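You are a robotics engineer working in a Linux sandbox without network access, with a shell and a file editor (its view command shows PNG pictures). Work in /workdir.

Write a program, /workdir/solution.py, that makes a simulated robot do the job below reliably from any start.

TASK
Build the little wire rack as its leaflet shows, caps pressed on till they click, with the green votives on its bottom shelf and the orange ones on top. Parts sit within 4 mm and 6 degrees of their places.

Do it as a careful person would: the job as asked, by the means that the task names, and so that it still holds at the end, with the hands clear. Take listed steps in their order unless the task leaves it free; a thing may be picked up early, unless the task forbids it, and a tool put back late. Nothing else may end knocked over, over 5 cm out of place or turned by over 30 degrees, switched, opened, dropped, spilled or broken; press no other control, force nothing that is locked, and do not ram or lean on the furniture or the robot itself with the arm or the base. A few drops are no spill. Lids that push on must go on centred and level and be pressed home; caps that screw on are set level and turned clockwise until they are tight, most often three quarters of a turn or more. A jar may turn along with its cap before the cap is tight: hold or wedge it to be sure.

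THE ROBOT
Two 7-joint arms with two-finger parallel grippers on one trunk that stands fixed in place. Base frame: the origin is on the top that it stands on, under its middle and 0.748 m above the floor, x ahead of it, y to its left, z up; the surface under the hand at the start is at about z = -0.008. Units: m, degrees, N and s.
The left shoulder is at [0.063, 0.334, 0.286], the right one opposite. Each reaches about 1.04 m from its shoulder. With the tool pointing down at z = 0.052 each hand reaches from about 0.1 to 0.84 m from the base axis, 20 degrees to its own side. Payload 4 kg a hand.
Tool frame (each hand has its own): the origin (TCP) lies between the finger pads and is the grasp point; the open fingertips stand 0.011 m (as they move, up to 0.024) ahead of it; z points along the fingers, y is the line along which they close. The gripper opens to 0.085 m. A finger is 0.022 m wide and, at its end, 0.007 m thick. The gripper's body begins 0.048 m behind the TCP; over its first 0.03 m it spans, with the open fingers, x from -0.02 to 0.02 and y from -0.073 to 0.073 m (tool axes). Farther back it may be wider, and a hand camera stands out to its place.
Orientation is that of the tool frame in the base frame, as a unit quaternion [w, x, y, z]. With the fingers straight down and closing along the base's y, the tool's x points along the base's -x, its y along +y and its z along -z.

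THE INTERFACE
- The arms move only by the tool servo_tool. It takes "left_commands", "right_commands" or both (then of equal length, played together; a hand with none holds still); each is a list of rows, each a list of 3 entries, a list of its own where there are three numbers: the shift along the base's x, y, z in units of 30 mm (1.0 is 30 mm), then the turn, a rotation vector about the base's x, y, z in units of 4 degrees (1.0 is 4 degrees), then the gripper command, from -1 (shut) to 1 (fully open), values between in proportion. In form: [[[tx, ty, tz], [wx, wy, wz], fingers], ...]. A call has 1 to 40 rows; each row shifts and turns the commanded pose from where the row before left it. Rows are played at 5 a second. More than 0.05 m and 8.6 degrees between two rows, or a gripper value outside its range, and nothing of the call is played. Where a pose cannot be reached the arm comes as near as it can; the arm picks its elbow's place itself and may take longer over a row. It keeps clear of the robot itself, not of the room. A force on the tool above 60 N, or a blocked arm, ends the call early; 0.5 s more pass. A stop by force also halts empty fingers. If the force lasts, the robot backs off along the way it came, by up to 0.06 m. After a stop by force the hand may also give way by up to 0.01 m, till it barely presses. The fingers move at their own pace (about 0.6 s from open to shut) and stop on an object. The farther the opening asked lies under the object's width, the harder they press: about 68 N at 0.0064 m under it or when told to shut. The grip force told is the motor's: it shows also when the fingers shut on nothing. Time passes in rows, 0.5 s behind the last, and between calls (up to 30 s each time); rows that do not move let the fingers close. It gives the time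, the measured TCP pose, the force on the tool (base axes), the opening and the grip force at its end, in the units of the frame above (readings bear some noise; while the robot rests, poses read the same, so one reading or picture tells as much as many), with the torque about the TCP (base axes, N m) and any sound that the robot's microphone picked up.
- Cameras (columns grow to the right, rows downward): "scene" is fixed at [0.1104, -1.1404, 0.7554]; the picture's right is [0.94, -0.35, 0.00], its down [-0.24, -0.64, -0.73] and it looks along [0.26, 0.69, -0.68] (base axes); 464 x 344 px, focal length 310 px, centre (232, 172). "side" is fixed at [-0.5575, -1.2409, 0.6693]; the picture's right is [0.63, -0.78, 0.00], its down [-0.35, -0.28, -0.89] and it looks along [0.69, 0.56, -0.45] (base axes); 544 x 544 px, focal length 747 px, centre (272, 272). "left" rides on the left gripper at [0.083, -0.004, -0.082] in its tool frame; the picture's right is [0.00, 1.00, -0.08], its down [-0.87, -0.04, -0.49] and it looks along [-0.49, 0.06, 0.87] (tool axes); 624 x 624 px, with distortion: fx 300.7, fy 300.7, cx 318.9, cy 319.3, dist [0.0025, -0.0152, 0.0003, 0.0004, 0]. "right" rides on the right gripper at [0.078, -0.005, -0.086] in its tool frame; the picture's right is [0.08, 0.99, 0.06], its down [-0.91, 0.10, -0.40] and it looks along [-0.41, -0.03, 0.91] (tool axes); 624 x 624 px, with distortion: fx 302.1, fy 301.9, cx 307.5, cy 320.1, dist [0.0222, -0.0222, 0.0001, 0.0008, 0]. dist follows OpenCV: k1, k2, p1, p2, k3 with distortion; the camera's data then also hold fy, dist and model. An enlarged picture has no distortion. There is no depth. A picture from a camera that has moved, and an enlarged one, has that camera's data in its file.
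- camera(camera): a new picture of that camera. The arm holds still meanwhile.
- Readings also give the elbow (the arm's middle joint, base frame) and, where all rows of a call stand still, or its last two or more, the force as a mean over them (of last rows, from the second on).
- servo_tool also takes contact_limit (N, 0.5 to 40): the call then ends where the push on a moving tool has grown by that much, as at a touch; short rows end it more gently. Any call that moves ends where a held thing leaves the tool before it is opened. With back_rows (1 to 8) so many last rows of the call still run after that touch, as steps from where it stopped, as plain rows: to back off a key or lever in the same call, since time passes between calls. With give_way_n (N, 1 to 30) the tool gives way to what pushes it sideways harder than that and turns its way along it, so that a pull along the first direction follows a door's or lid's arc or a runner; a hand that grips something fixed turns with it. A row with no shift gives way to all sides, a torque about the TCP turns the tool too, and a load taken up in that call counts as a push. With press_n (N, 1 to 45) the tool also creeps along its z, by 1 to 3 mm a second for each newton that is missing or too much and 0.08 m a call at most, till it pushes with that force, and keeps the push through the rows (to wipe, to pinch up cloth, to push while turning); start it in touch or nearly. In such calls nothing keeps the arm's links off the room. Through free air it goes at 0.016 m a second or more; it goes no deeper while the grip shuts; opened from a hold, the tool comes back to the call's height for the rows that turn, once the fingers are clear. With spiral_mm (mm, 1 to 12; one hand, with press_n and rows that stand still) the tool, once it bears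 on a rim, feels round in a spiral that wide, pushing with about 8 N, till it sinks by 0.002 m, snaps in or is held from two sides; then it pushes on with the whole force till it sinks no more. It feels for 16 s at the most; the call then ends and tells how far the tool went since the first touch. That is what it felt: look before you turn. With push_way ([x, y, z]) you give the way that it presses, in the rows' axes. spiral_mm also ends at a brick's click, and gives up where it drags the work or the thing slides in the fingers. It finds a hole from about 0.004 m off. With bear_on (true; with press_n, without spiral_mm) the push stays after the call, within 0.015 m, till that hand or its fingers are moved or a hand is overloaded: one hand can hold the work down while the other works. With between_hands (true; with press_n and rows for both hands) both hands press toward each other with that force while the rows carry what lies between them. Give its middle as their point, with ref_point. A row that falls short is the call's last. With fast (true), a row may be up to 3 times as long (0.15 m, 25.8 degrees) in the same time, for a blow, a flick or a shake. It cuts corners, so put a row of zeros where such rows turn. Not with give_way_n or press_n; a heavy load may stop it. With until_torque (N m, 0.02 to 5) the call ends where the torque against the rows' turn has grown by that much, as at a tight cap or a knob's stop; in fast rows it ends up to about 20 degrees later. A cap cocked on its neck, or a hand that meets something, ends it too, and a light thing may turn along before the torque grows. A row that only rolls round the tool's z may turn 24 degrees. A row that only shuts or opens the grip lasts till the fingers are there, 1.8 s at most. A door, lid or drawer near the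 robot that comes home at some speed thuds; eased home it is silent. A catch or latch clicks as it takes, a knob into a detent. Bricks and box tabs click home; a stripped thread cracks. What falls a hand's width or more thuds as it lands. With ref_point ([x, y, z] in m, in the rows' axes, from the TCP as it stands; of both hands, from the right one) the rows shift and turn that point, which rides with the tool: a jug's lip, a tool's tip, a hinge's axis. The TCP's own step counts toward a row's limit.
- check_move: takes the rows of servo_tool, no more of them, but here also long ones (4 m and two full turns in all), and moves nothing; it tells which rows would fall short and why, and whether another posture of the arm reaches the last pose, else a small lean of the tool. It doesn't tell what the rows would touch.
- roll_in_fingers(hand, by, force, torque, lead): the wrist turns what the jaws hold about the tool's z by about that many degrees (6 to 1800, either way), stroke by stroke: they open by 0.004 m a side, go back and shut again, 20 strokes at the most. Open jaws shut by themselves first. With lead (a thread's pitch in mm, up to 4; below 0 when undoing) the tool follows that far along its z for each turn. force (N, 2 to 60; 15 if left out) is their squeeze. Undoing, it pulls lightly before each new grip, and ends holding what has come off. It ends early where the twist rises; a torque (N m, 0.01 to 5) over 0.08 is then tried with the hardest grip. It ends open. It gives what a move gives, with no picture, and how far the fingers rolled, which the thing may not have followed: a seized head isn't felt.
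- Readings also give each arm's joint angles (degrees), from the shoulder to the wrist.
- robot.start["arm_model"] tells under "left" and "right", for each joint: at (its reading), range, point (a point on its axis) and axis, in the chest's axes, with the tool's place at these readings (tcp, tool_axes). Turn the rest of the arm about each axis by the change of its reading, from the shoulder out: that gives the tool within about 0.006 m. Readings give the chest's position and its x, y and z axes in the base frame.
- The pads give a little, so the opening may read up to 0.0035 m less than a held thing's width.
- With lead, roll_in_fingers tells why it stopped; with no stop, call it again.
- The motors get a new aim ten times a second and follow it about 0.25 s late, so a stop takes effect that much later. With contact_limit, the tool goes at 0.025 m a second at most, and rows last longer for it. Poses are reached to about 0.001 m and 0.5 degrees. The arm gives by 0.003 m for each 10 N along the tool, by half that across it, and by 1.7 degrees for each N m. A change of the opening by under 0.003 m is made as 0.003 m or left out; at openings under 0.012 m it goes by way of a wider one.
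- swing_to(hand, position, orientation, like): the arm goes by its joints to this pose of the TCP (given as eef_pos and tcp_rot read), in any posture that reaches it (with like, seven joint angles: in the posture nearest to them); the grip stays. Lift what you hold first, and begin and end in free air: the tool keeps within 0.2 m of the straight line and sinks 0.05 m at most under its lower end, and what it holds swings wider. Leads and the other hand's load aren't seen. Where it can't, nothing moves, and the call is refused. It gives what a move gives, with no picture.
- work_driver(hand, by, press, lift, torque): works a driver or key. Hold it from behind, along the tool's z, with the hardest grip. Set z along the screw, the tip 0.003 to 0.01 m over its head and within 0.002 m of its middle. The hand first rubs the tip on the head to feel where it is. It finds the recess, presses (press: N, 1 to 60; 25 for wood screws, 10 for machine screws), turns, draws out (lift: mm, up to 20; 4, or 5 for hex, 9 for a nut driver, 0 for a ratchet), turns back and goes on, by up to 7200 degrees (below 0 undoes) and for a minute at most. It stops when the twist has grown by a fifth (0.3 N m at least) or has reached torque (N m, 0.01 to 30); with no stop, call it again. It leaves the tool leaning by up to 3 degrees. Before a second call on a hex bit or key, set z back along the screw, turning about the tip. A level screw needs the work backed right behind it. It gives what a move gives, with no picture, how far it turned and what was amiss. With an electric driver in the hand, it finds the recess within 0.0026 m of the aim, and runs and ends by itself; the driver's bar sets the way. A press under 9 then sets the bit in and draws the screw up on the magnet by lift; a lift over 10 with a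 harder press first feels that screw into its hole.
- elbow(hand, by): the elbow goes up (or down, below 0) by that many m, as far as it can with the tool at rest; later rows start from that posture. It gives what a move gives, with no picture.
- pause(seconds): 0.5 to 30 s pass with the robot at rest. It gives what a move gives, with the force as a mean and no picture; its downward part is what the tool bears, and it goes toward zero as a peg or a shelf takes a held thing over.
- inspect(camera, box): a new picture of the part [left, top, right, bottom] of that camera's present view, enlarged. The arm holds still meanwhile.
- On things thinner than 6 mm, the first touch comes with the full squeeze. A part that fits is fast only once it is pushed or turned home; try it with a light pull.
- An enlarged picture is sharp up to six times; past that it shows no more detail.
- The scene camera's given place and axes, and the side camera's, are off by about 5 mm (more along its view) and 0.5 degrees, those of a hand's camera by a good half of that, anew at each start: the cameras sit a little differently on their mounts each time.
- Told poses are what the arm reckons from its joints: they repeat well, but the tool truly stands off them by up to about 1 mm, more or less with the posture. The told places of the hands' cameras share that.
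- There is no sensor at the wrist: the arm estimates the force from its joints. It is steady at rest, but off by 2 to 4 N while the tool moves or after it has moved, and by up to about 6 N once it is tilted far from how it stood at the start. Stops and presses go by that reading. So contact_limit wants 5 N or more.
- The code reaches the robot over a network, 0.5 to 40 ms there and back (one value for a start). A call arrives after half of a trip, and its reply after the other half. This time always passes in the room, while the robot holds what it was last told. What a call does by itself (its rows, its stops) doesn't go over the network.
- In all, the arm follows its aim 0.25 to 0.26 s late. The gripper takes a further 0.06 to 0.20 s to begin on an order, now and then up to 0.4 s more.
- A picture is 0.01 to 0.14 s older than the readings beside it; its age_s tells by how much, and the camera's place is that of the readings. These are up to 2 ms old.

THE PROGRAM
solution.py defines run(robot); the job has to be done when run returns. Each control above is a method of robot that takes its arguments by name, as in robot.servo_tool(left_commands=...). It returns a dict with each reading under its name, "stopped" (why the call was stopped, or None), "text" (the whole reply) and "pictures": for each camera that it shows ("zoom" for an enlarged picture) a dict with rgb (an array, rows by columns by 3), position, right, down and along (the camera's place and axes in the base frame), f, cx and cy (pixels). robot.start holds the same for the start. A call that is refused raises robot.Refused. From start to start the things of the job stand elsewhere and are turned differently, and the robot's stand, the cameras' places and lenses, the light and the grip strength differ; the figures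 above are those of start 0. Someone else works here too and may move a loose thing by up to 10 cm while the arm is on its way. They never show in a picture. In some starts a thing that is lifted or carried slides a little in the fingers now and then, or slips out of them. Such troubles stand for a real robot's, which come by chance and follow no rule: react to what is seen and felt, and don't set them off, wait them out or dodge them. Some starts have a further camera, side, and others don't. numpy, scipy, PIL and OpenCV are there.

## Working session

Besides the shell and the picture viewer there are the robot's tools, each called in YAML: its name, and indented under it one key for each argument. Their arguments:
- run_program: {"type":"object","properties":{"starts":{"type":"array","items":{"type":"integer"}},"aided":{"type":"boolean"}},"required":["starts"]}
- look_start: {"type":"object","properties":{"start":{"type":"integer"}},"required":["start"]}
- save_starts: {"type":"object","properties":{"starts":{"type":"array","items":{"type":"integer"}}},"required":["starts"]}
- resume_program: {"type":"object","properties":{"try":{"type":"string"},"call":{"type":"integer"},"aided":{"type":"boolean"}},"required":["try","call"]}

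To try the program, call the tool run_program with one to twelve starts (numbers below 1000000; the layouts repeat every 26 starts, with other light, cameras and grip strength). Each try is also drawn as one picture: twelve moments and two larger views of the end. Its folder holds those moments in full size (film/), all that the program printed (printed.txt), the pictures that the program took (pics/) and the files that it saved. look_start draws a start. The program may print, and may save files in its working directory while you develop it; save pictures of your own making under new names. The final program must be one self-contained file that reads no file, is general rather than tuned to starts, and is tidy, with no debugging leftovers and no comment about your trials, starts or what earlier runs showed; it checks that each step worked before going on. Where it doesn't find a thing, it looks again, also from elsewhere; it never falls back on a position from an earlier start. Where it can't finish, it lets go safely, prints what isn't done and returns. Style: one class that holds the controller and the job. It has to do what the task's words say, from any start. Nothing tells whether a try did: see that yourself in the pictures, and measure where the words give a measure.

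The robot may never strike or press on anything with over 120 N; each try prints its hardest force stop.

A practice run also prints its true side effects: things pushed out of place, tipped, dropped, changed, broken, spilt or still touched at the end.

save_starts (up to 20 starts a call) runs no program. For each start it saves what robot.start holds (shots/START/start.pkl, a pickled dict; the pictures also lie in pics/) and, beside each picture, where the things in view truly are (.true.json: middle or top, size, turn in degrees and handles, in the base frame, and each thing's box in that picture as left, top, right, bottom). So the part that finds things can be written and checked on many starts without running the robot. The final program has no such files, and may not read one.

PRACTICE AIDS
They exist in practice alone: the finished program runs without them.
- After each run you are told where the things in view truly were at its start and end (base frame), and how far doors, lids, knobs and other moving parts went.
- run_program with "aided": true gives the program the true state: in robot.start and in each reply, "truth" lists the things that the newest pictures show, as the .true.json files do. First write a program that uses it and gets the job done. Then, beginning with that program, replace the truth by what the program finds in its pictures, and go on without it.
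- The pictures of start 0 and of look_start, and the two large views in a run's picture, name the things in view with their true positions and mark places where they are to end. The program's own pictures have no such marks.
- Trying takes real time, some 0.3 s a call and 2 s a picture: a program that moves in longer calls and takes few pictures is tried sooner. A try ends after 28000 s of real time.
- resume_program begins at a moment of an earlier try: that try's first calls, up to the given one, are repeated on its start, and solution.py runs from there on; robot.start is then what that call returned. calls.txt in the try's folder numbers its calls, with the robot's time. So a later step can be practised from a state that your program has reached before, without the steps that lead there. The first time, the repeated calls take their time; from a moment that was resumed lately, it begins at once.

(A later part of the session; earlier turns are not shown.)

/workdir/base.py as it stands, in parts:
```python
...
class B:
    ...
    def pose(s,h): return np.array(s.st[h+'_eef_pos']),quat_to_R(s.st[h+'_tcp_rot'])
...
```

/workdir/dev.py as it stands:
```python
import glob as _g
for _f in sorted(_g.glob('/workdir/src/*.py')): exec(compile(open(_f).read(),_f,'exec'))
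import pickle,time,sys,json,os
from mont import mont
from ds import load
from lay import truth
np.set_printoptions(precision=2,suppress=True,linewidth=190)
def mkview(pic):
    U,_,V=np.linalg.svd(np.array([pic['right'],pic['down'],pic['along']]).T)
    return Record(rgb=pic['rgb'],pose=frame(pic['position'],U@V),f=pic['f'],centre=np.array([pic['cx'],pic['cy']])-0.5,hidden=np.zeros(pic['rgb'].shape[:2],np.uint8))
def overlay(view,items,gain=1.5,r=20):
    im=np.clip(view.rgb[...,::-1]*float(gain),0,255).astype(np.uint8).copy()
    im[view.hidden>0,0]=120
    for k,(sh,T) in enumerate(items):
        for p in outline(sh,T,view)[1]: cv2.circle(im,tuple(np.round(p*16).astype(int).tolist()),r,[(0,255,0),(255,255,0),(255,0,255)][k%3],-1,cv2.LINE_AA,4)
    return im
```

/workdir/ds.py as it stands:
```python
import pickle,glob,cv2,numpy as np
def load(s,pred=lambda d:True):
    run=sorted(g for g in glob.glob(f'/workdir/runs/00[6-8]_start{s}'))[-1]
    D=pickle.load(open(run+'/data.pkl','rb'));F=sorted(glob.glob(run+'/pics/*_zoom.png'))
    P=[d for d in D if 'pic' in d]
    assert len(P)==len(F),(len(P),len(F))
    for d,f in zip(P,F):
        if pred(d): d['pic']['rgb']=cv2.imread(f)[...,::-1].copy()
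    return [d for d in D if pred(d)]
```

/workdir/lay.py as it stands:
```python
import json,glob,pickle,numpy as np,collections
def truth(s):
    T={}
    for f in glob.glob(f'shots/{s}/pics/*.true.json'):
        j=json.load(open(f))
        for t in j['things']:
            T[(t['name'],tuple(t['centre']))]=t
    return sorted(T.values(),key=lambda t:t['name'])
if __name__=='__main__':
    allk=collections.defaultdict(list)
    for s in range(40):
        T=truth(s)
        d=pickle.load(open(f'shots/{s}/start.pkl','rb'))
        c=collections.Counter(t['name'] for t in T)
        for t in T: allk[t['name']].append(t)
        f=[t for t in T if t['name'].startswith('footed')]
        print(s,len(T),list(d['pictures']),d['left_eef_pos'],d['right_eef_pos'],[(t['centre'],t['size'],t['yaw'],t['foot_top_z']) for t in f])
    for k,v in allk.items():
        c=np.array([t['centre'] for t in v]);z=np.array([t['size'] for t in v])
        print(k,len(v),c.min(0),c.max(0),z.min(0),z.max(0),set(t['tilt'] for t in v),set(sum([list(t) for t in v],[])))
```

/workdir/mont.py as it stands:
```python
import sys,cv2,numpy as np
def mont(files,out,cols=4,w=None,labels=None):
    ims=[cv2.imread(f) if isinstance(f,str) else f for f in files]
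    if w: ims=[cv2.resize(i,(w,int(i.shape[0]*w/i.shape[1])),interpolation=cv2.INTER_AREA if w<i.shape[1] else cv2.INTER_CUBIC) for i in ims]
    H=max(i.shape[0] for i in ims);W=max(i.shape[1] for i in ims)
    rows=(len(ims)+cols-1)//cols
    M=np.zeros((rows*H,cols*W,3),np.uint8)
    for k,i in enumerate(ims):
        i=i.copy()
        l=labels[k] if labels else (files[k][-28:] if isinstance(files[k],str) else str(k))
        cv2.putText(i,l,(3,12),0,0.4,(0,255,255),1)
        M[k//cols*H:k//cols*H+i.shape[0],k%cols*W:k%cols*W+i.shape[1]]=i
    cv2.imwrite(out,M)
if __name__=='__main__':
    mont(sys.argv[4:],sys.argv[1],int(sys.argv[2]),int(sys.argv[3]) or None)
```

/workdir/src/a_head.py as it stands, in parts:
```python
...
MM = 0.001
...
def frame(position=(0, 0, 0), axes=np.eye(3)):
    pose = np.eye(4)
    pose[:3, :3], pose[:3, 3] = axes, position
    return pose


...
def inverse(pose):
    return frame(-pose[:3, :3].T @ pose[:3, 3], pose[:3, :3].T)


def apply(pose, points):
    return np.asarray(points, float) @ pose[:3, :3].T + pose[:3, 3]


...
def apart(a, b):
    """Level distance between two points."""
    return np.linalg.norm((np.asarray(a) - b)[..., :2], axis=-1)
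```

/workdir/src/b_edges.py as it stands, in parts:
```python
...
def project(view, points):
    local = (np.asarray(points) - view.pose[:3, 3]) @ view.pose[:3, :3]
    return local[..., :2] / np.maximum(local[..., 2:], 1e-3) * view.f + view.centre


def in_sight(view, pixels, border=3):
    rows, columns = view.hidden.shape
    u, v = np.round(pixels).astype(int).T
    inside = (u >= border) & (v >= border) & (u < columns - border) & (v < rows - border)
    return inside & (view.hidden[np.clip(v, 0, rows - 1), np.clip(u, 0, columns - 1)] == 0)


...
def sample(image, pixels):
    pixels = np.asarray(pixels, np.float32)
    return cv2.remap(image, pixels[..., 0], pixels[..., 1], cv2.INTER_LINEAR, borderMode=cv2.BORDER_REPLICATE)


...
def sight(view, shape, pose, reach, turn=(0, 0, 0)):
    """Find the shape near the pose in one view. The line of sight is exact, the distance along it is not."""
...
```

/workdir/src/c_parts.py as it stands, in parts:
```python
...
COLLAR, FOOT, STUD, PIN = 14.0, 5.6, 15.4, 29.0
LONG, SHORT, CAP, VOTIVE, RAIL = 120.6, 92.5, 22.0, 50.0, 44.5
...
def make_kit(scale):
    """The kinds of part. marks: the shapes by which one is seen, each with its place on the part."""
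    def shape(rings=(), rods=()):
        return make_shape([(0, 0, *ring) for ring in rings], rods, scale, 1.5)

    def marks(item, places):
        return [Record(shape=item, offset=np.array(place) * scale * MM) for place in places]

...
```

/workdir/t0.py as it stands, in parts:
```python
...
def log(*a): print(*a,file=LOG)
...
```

```bash
cd /workdir && grep -E "measure|left to|^err|sound|heard|click" runs/010_start0/log.txt | tail -n +18 | cut -c1-210 | sed 's/depth.*//' 
```

```text
  measure held 26 [0.35 0.62] d [-0.35  0.14 -0.34  0.4  -0.05  0.  ] miss [0.07 0.02] 
err [-0.17  0.49 19.95]
left to go [-0.07 -0.11  0.65]
  measure placed 28 [0.76 0.62] d [-0.46 -0.63  0.09  0.16  0.16 -0.  ] miss [0. 0.] 
  measure tive 29 [0.87] d [ 1.13 -0.29  0.02  0.    0.    0.  ] miss [0.] 
  measure held 30 [0.79] d [ 0.23 -0.03  0.08  0.    0.01  0.  ] miss [0.01] 
err [-0.2   0.85  6.42]
left to go [-0.   -0.55  0.52]
  measure placed 31 [0.87] d [ 0.09 -0.28  0.02  0.11  0.04 -0.  ] miss [0.] 
  measure shelf 38 [0.84 0.85 0.66 0.87 0.83 0.95 0.8 ] d [-0.01 -0.87 -0.14 -0.    0.12  0.22] miss [0.08 0.1  0.05 0.04 0.05 0.06 0.06] 
  measure heldshelf 42 [0.79 0.37 0.82] d [ 0.1  -0.19  0.08  0.01  0.25 -0.23] miss [0.   0.   0.01] 
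  measure heldshelf 46 [0.77 0.37 0.82] d [ 0.06 -0.18 -0.39  0.02  0.5  -0.24] miss [0.01 0.   0.02] 
  measure heldshelf 50 [0.77 0.35 0.87] d [-0.2   0.55 -0.65  0.11  0.23  0.12] miss [0.01 0.   0.01] 
err [-0.28 -0.37 33.98]
left to go [ 0.82 -0.57  0.98]
  measure placedshelf 57 [0.66 0.58 0.56 0.92 0.9  0.49 0.94] d [-0.56 -0.65  0.72  0.02  0.11 -0.05] miss [0.04 0.03 0.07 0.04 0.02 0.05 0.03] 
  measure post 59 [0.73 0.61] d [-0.23 -0.47  0.14  0.05  0.04  0.  ] miss [0.14 0.13] 
  measure held 61 [0.37 0.4 ] d [-0.13 -0.39 -0.06  0.17 -0.05  0.  ] miss [0.05 0.02] 
err [ 0.44  0.24 20.77]
left to go [-0.36 -0.16  0.97]
  measure placed 63 [0.57 0.65] d [-0.32 -0.2   0.04  0.26  0.17  0.  ] miss [0. 0.] 
  measure post 65 [0.77 0.54] d [ 2.56 -3.23 -0.16 -0.31 -0.28  0.  ] miss [2.62 4.86] 
  measure held 67 [0.37 0.48] d [-2.53  2.36 -0.17  0.61  0.76 -0.  ] miss [0.03 0.01] 
err [ 0.43 -0.2  19.23]
left to go [ 0.23 -0.3  -0.07]
  measure placed 69 [0.78 0.6 ] d [-0.83 -0.36  0.02  0.12  0.27  0.  ] miss [0. 0.] 
  measure post 71 [0.75 0.62] d [ 0.25 -0.32  0.1   0.04  0.05  0.  ] miss [0.13 0.13] 
  measure held 73 [0.39 0.63] d [ 0.39 -0.27  0.17  0.45 -0.03  0.  ] miss [0.05 0.03] 
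err [-0.35  0.06 20.04]
left to go [-0.25  0.06  0.34]
  measure placed 75 [0.81 0.62] d [-0.16 -0.52  0.05  0.15  0.23  0.  ] miss [0. 0.] 
  measure post 77 [0.75 0.65] d [-0.03 -1.07  0.08  0.04  0.02  0.  ] miss [0.1 0.1] 
  measure held 79 [0.39 0.81] d [ 0.23  0.2   0.12  0.39 -0.21  0.  ] miss [0.04 0.03] 
err [-0.29 -0.06 19.43]
left to go [0.21 0.34 1.23]
  measure placed 81 [0.75 0.68] d [-0.36  0.12  0.08  0.27  0.1  -0.  ] miss [0. 0.] 
  measure shelf 88 [0.76 0.75 0.68 0.85 0.92 0.78 0.8 ] d [-0.96  0.1  -0.63  0.05  0.22 -0.21] miss [0.01 0.1  0.16 0.06 0.09 0.09 0.04] 
  measure heldshelf 92 [0.79 0.38 0.75] d [-0.85  0.15 -1.22 -0.04  0.96  0.24] miss [0.03 0.01 0.02] 
  measure heldshelf 96 [0.77 0.37 0.73] d [-0.86  0.11 -1.27 -0.07  1.02  0.22] miss [0.03 0.01 0.03] 
  measure heldshelf 100 [0.66 0.4  0.75] d [ 0.17 -0.22 -0.08  0.05  0.09 -0.09] miss [0. 0. 0.] 
err [ 0.41  0.1  33.19]
left to go [0.11 1.   1.89]
  measure placedshelf 107 [0.73 0.62 0.47 0.83 0.79 0.48 0.87] d [-0.59  0.35  0.86  0.08  0.27 -0.16] miss [0.01 0.01 0.   0.03 0.04 0.04 0.02] 
  measure cap 108 [0.82] d [ 1.73  0.77 -0.03  0.    0.    0.  ] miss [0.] 
  measure held 109 [0.49] d [ 0.17 -0.28  0.04 -0.12 -0.07 -0.  ] miss [0.02] 
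err [ 0.06  0.44 19.98]
left to go [ 0.56 -0.66  2.38]
servo_tool 531.6 [ 393.6 -504.5  235. ] F [-1.9, 3.8, 38.0] T [-0.19, 0.62, 0.21] w 0.0213 67.6 {'heard': 'snap'}
heard: snap
  measure placed 110 [0.79] d [ 0.14 -0.14  3.23  0.    0.    0.  ] miss [0.05] 
  measure cap 111 [0.84] d [ 1.93  0.38 -0.01  0.    0.    0.  ] miss [0.] 
  measure held 112 [0.56] d [ 1.54  0.07  0.08  0.02 -0.49  0.  ] miss [0.07] 
err [-0.45 -0.57 20.16]
left to go [0.55 0.03 1.06]
servo_tool 575.2 [ 379.5 -288.4  235.3] F [-0.6, -1.1, 3.0] T [0.03, 0.26, 0.06] w 0.0217 67.5 {'stopped': "stopped in row 22 (right hand): the force on the tool changed by as much as was asked; the commanded p
heard: snap
  measure placed 113 [0.82] d [-0.25 -0.05  0.08  0.    0.    0.  ] miss [0.06] 
  measure rail 115 [0.72 0.61] d [-0.3  -0.57 -0.04  0.    0.   -0.37] miss [0.03 0.03] 
  measure heldrail 117 [0.39 0.63] d [-2.58  1.48 -1.08  0.    2.82  1.76] miss [0.07 0.05] 
  measure sock 125 [0.32 0.64 0.5  0.82 0.81 0.86] d [ 0.3  -0.64  0.81 -0.01 -0.08 -0.09] miss [0.19 0.12 0.06 0.15 0.04 0.07] 
err [-0.6   0.3  14.12]
left to go [0.1  0.5  5.12]
  measure placedrail 127 [0.5  0.58] d [-0.76 -1.02 -3.16  3.82  3.98 -0.41] miss [0.04 0.02] 
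  measure rail 129 [0.75 0.67] d [-0.76 -0.64 -0.26  0.    0.04 -0.39] miss [0.1  0.09] 
  measure heldrail 131 [0.42 0.65] d [-1.69  0.3  -4.74  0.   -0.65  2.75] miss [0.04 0.03] 
  measure sock 139 [0.33 0.8  0.53 0.66 0.73] d [ 1.08  0.19 -0.61 -0.04 -0.04  0.11] miss [0.04 0.05 0.02 0.09 0.05] 
err [-0.09  0.12 15.02]
left to go [ 0.91 -0.28  5.62]
  measure placedrail 141 [0.41 0.53] d [-4.82 -0.33 -0.37  0.81 11.39 -3.71] miss [0.05 0.02] 
```

View /workdir/runs/010_start0/film.png

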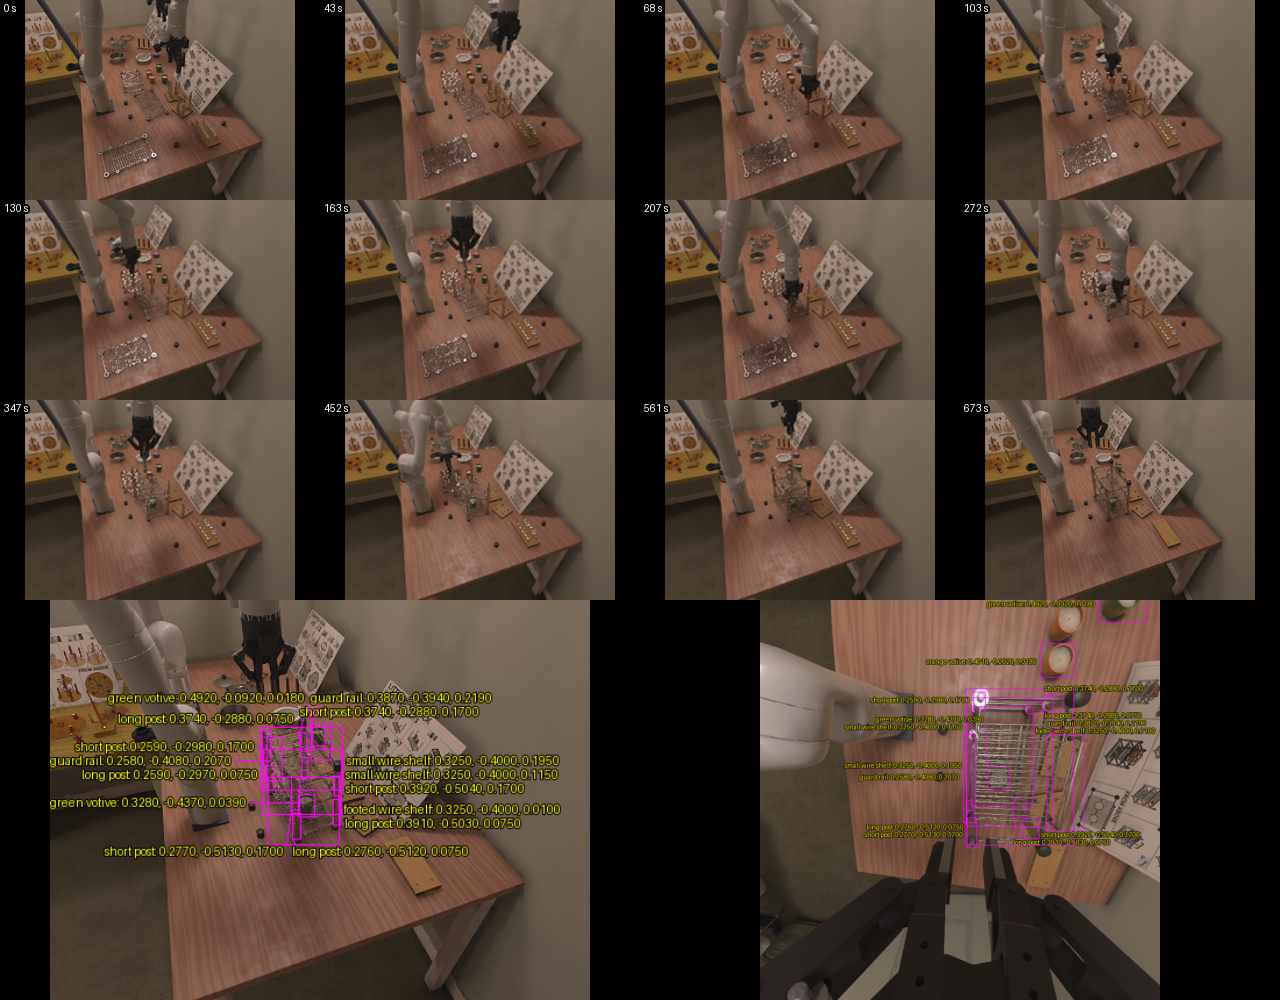

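```bash
cd /workdir && awk '$2>515 && $2<537 || $2>562 && $2<580' runs/010_start0/log.txt | grep -E "^(servo|swing)" | sed 's/"stopped in row \([0-9]*\).*got"/STOP \1/' | cut -c1-200; python mont.py v/a.png 6 312 $(ls runs/010_start0/o{064,065,108,109,110,112,113,114,115,116,117,126}*.jpg) $(ls runs/010_start0/pics/*_right.png | sed -n '2,5p;10,11p')
```

```text
swing_to 516.8 [ 391.6 -502.8  400. ] F [0.0, -0.8, 0.2] T [0.01, 0.02, -0.03] w 0.0213 67.5 {}
servo_tool 519.5 [ 391.5 -503.2  294.2] F [1.8, -0.9, 2.0] T [0.05, 0.26, 0.12] w 0.0213 67.4 {}
servo_tool 520.9 [ 391.3 -502.6  262.4] F [1.5, 0.8, 3.2] T [-0.1, 0.26, 0.13] w 0.0213 67.6 {}
servo_tool 522.1 [ 391.5 -502.6  254.2] F [3.0, -1.9, 2.6] T [0.19, 0.42, 0.11] w 0.0213 68.0 {}
servo_tool 526.7 [ 392.  -503.7  236.6] F [1.7, -0.8, 2.2] T [0.08, 0.3, 0.19] w 0.0213 67.9 {'stopped': STOP 20}
servo_tool 531.6 [ 393.6 -504.5  235. ] F [-1.9, 3.8, 38.0] T [-0.19, 0.62, 0.21] w 0.0213 67.6 {'heard': 'snap'}
servo_tool 534.0 [ 393.1 -504.1  235.4] F [-0.5, -0.9, 2.1] T [0.13, 0.06, -0.12] w 0.0401 0.2 {}
servo_tool 535.4 [ 392.  -503.4  266.3] F [-0.3, -0.9, 0.2] T [0.07, 0.09, 0.1] w 0.0401 0.0 {}
servo_tool 536.8 [ 392.  -503.4  266.2] F [-0.3, -0.9, 0.2] T [0.09, 0.07, 0.1] w 0.054 0.2 {}
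servo_tool 563.3 [ 376.  -287.2  295.1] F [0.2, 0.1, 2.2] T [-0.04, 0.11, 0.11] w 0.0217 68.1 {}
servo_tool 564.7 [ 375.  -288.9  262.7] F [1.2, -1.4, 2.3] T [0.19, 0.23, 0.3] w 0.0217 67.4 {}
servo_tool 565.9 [ 374.8 -289.   254.8] F [0.5, 0.2, 3.8] T [0.01, 0.23, 0.22] w 0.0217 67.8 {}
servo_tool 570.4 [ 375.8 -288.4  235.7] F [-0.2, -0.4, 2.1] T [0.07, 0.14, 0.15] w 0.0217 67.5 {'stopped': STOP 20}
servo_tool 575.2 [ 379.5 -288.4  235.3] F [-0.6, -1.1, 3.0] T [0.03, 0.26, 0.06] w 0.0217 67.5 {'stopped': STOP 22}
servo_tool 576.6 [ 379.5 -288.5  234.3] F [1.2, 0.0, 0.4] T [0.04, 0.21, 0.13] w 0.0401 0.1 {}
servo_tool 577.9 [ 378.9 -288.6  284.6] F [0.5, 0.4, 2.5] T [-0.08, 0.07, 0.11] w 0.0401 0.0 {}
servo_tool 579.8 [ 379.3 -288.4  399.4] F [0.8, -1.0, 0.9] T [0.2, 0.08, 0.11] w 0.0401 0.0 {}
```

View /workdir/v/a.png

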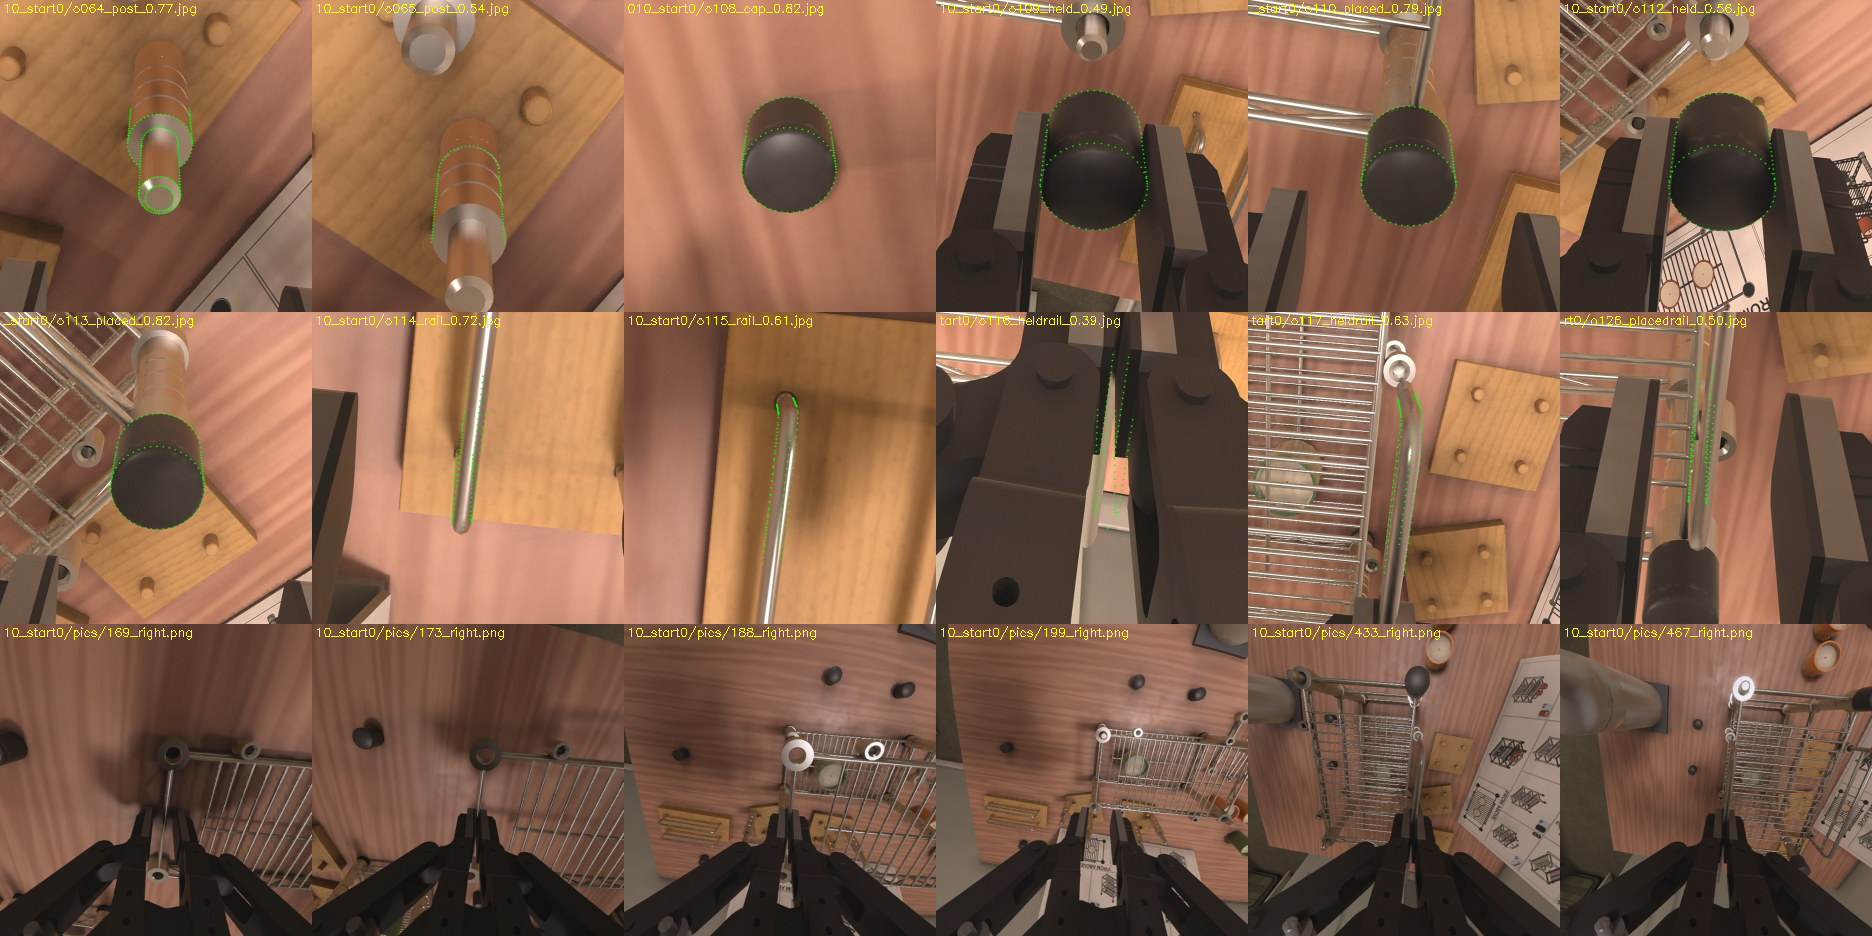

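```bash
cd /workdir
cat > g1.py <<'E'
from dev import *
cal=pickle.load(open('cal.pkl','rb'))
acc={'long post':[],'short post':[]};zs=np.arange(-95,0,.25)
for s in (1,2,3,4,5,8,12,15,16):
    if (s,'right') not in cal: continue
    mt,M,sc=cal[s,'right'];kit=make_kit(sc)
    for d in load(s,lambda d:d['tag'][0]=='survey' and d['hand']=='right'):
        v=mkview(d['pic']);v.pose=v.pose@inverse(mt)@M
        for t in truth(s):
            if t['name'] in acc:
                L=LONG if t['name'][0]=='l' else SHORT;P=frame(np.array(t['centre'])+Z*(L/2-PIN)*sc*MM)
                if not in_sight(v,project(v,apply(P,[[0,0,.03],[0,0,-.1]])),20).all() or apart(P[:3,3],v.pose[:3,3])<.18: continue
                g=sight(v,kit[t['name']].marks[0].shape,P,4*MM)
                if g.match<.55: continue
                u=g.point-g.eye;c=g.eye+u*(P[2,3]-g.eye[2])/u[2];a=np.arctan2(-u[1],-u[0])+np.linspace(-1,1,15)
                pts=c+sc*MM*(8*np.c_[np.cos(a),np.sin(a),0*a][:,None]+zs[None,:,None]*Z)
                im=sample(np.log(v.rgb+np.float32(16)),project(v,pts));im=im-ndimage.median_filter(im,(1,25,1));acc[t['name']].append(np.linalg.norm(im,axis=2).mean(0))
for k,v in acc.items():
    m=np.median(v,0);pk=[i for i in range(5,len(m)-5) if m[i]==m[max(0,i-12):i+12].max()];print(k,len(v),zs[pk],m[pk]);print(m[pk[3]-8:pk[3]+9])
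E
python g1.py; python -c "import cv2,scipy,numpy;print(cv2.__version__,scipy.__version__,numpy.__version__,cv2.getNumThreads())"
```

```text
long post 102 [-90.25 -80.25 -74.5  -66.5  -54.   -41.25 -28.5  -15.75] [0.06 0.02 0.02 0.19 0.2  0.22 0.23 0.25]
[0.04 0.04 0.04 0.06 0.08 0.12 0.15 0.18 0.19 0.18 0.14 0.11 0.08 0.05 0.04 0.03 0.03]
short post 100 [-85.25 -77.75 -62.75 -38.5  -26.   -13.25] [0.02 0.02 0.06 0.19 0.22 0.23]
[0.03 0.03 0.04 0.06 0.09 0.13 0.16 0.18 0.19 0.18 0.14 0.11 0.07 0.04 0.04 0.03 0.03]
4.12.0 1.16.1 2.3.5 2
```

```bash
cd /workdir && cat > src/d_hand.py <<'E'


# ---------------------------------------------------------------- the hand

def fingertip(opening):
    """How far the fingertips stand ahead of the TCP."""
    return 0.93 * np.sqrt(0.05715 ** 2 - (opening / 2 - 0.005) ** 2) - 0.029


def hand_hulls(opening):
    """The hand as convex pieces, fingers first. Each spans two rectangles: x from, x to, y from, y to, z (mm)."""
    pad, tip = opening / 2 / MM, fingertip(opening) / MM
    knuckle = 65 + pad / 5
    finger = [[(-11, 11, pad, pad + 7, tip), (-11, 11, pad, pad + 7, tip - 38)],
              [(-8, 8, pad + 6, pad + 13.5, tip - 6), (-8, 8, pad + 6, pad + 14, tip - 38)],
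              [(-15, 15, pad + 1, pad + 18, tip - 37), (-19, 19, pad - 3, pad + 32, tip - 50)],
              [(-19, 19, pad - 3, pad + 32, tip - 50), (-20, 20, 7, knuckle, -68)],
              [(-20, 20, 0, knuckle, -62), (-20, 20, 0, knuckle, -95)]]
    pieces = [np.array(piece) * (1, 1, side, side, 1) for piece in finger for side in (1, -1)]
    pieces += [[(-20, 20, -24, 24, -48), (-36, 36, -36, 36, -85)],
               [(-58, 0, -24, 24, -83), (-58, 0, -24, 24, -128)],
               [(0, 106, -30, 30, -70), (0, 112, -30, 30, -125)],
               [(0, 88, -46, 46, -135), (0, 88, -46, 46, -185)]]
    return np.array([[(x, y, z) for *sides, z in piece for x in sides[:2] for y in sides[2:]] for piece in pieces]) * MM


def make_view(rgb, tool, mount, f, centre, opening):
    view = Record(rgb=rgb, pose=tool @ mount, f=f, centre=np.asarray(centre), hidden=np.zeros(rgb.shape[:2], np.uint8))
    for hull in hand_hulls(opening)[:11]:
        corners = cv2.convexHull(np.clip(project(view, apply(tool, hull)), -2e4, 2e4).astype(np.int32))
        cv2.fillConvexPoly(view.hidden, corners, 1)
        cv2.polylines(view.hidden, [corners], True, 1, 1 + int(f / 120))
    return view
E
cat > h1.py <<'E'
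from dev import *
import glob
cal=pickle.load(open('cal.pkl','rb'));ims=[]
def show(v):
    im=np.clip(v.rgb[...,::-1]*2.,0,255).astype(np.uint8).copy();cv2.drawContours(im,cv2.findContours(v.hidden,cv2.RETR_LIST,1)[0],-1,(0,255,0));ims.append(im)
for s,h in [(3,'right'),(14,'left'),(18,'right')]:
    d=load(s,lambda d:d['tag'][0]=='wide' and d['hand']==h)[1];p=d['pic']
    show(make_view(p['rgb'],frame(),cal[s,h][1],p['f'],(p['cx']-.5,p['cy']-.5),.085))
for f,w in [('169',.018),('173',.003),('433',.004)]:
    j=json.load(open(f'runs/010_start0/pics/{f}_right.json'));im=cv2.imread(f'runs/010_start0/pics/{f}_right.png')[...,::-1]
    show(make_view(im,frame(),cal[0,'right'][1],j['f'],(j['cx']-.5,j['cy']-.5),w))
mont(ims,'v/a.png',3,520);print(fingertip(0),fingertip(.01),fingertip(.044),fingertip(.085))
E
python h1.py
```

```text
0.023945697183529468 0.0241495 0.021743603047576356 0.011107402374748724
```

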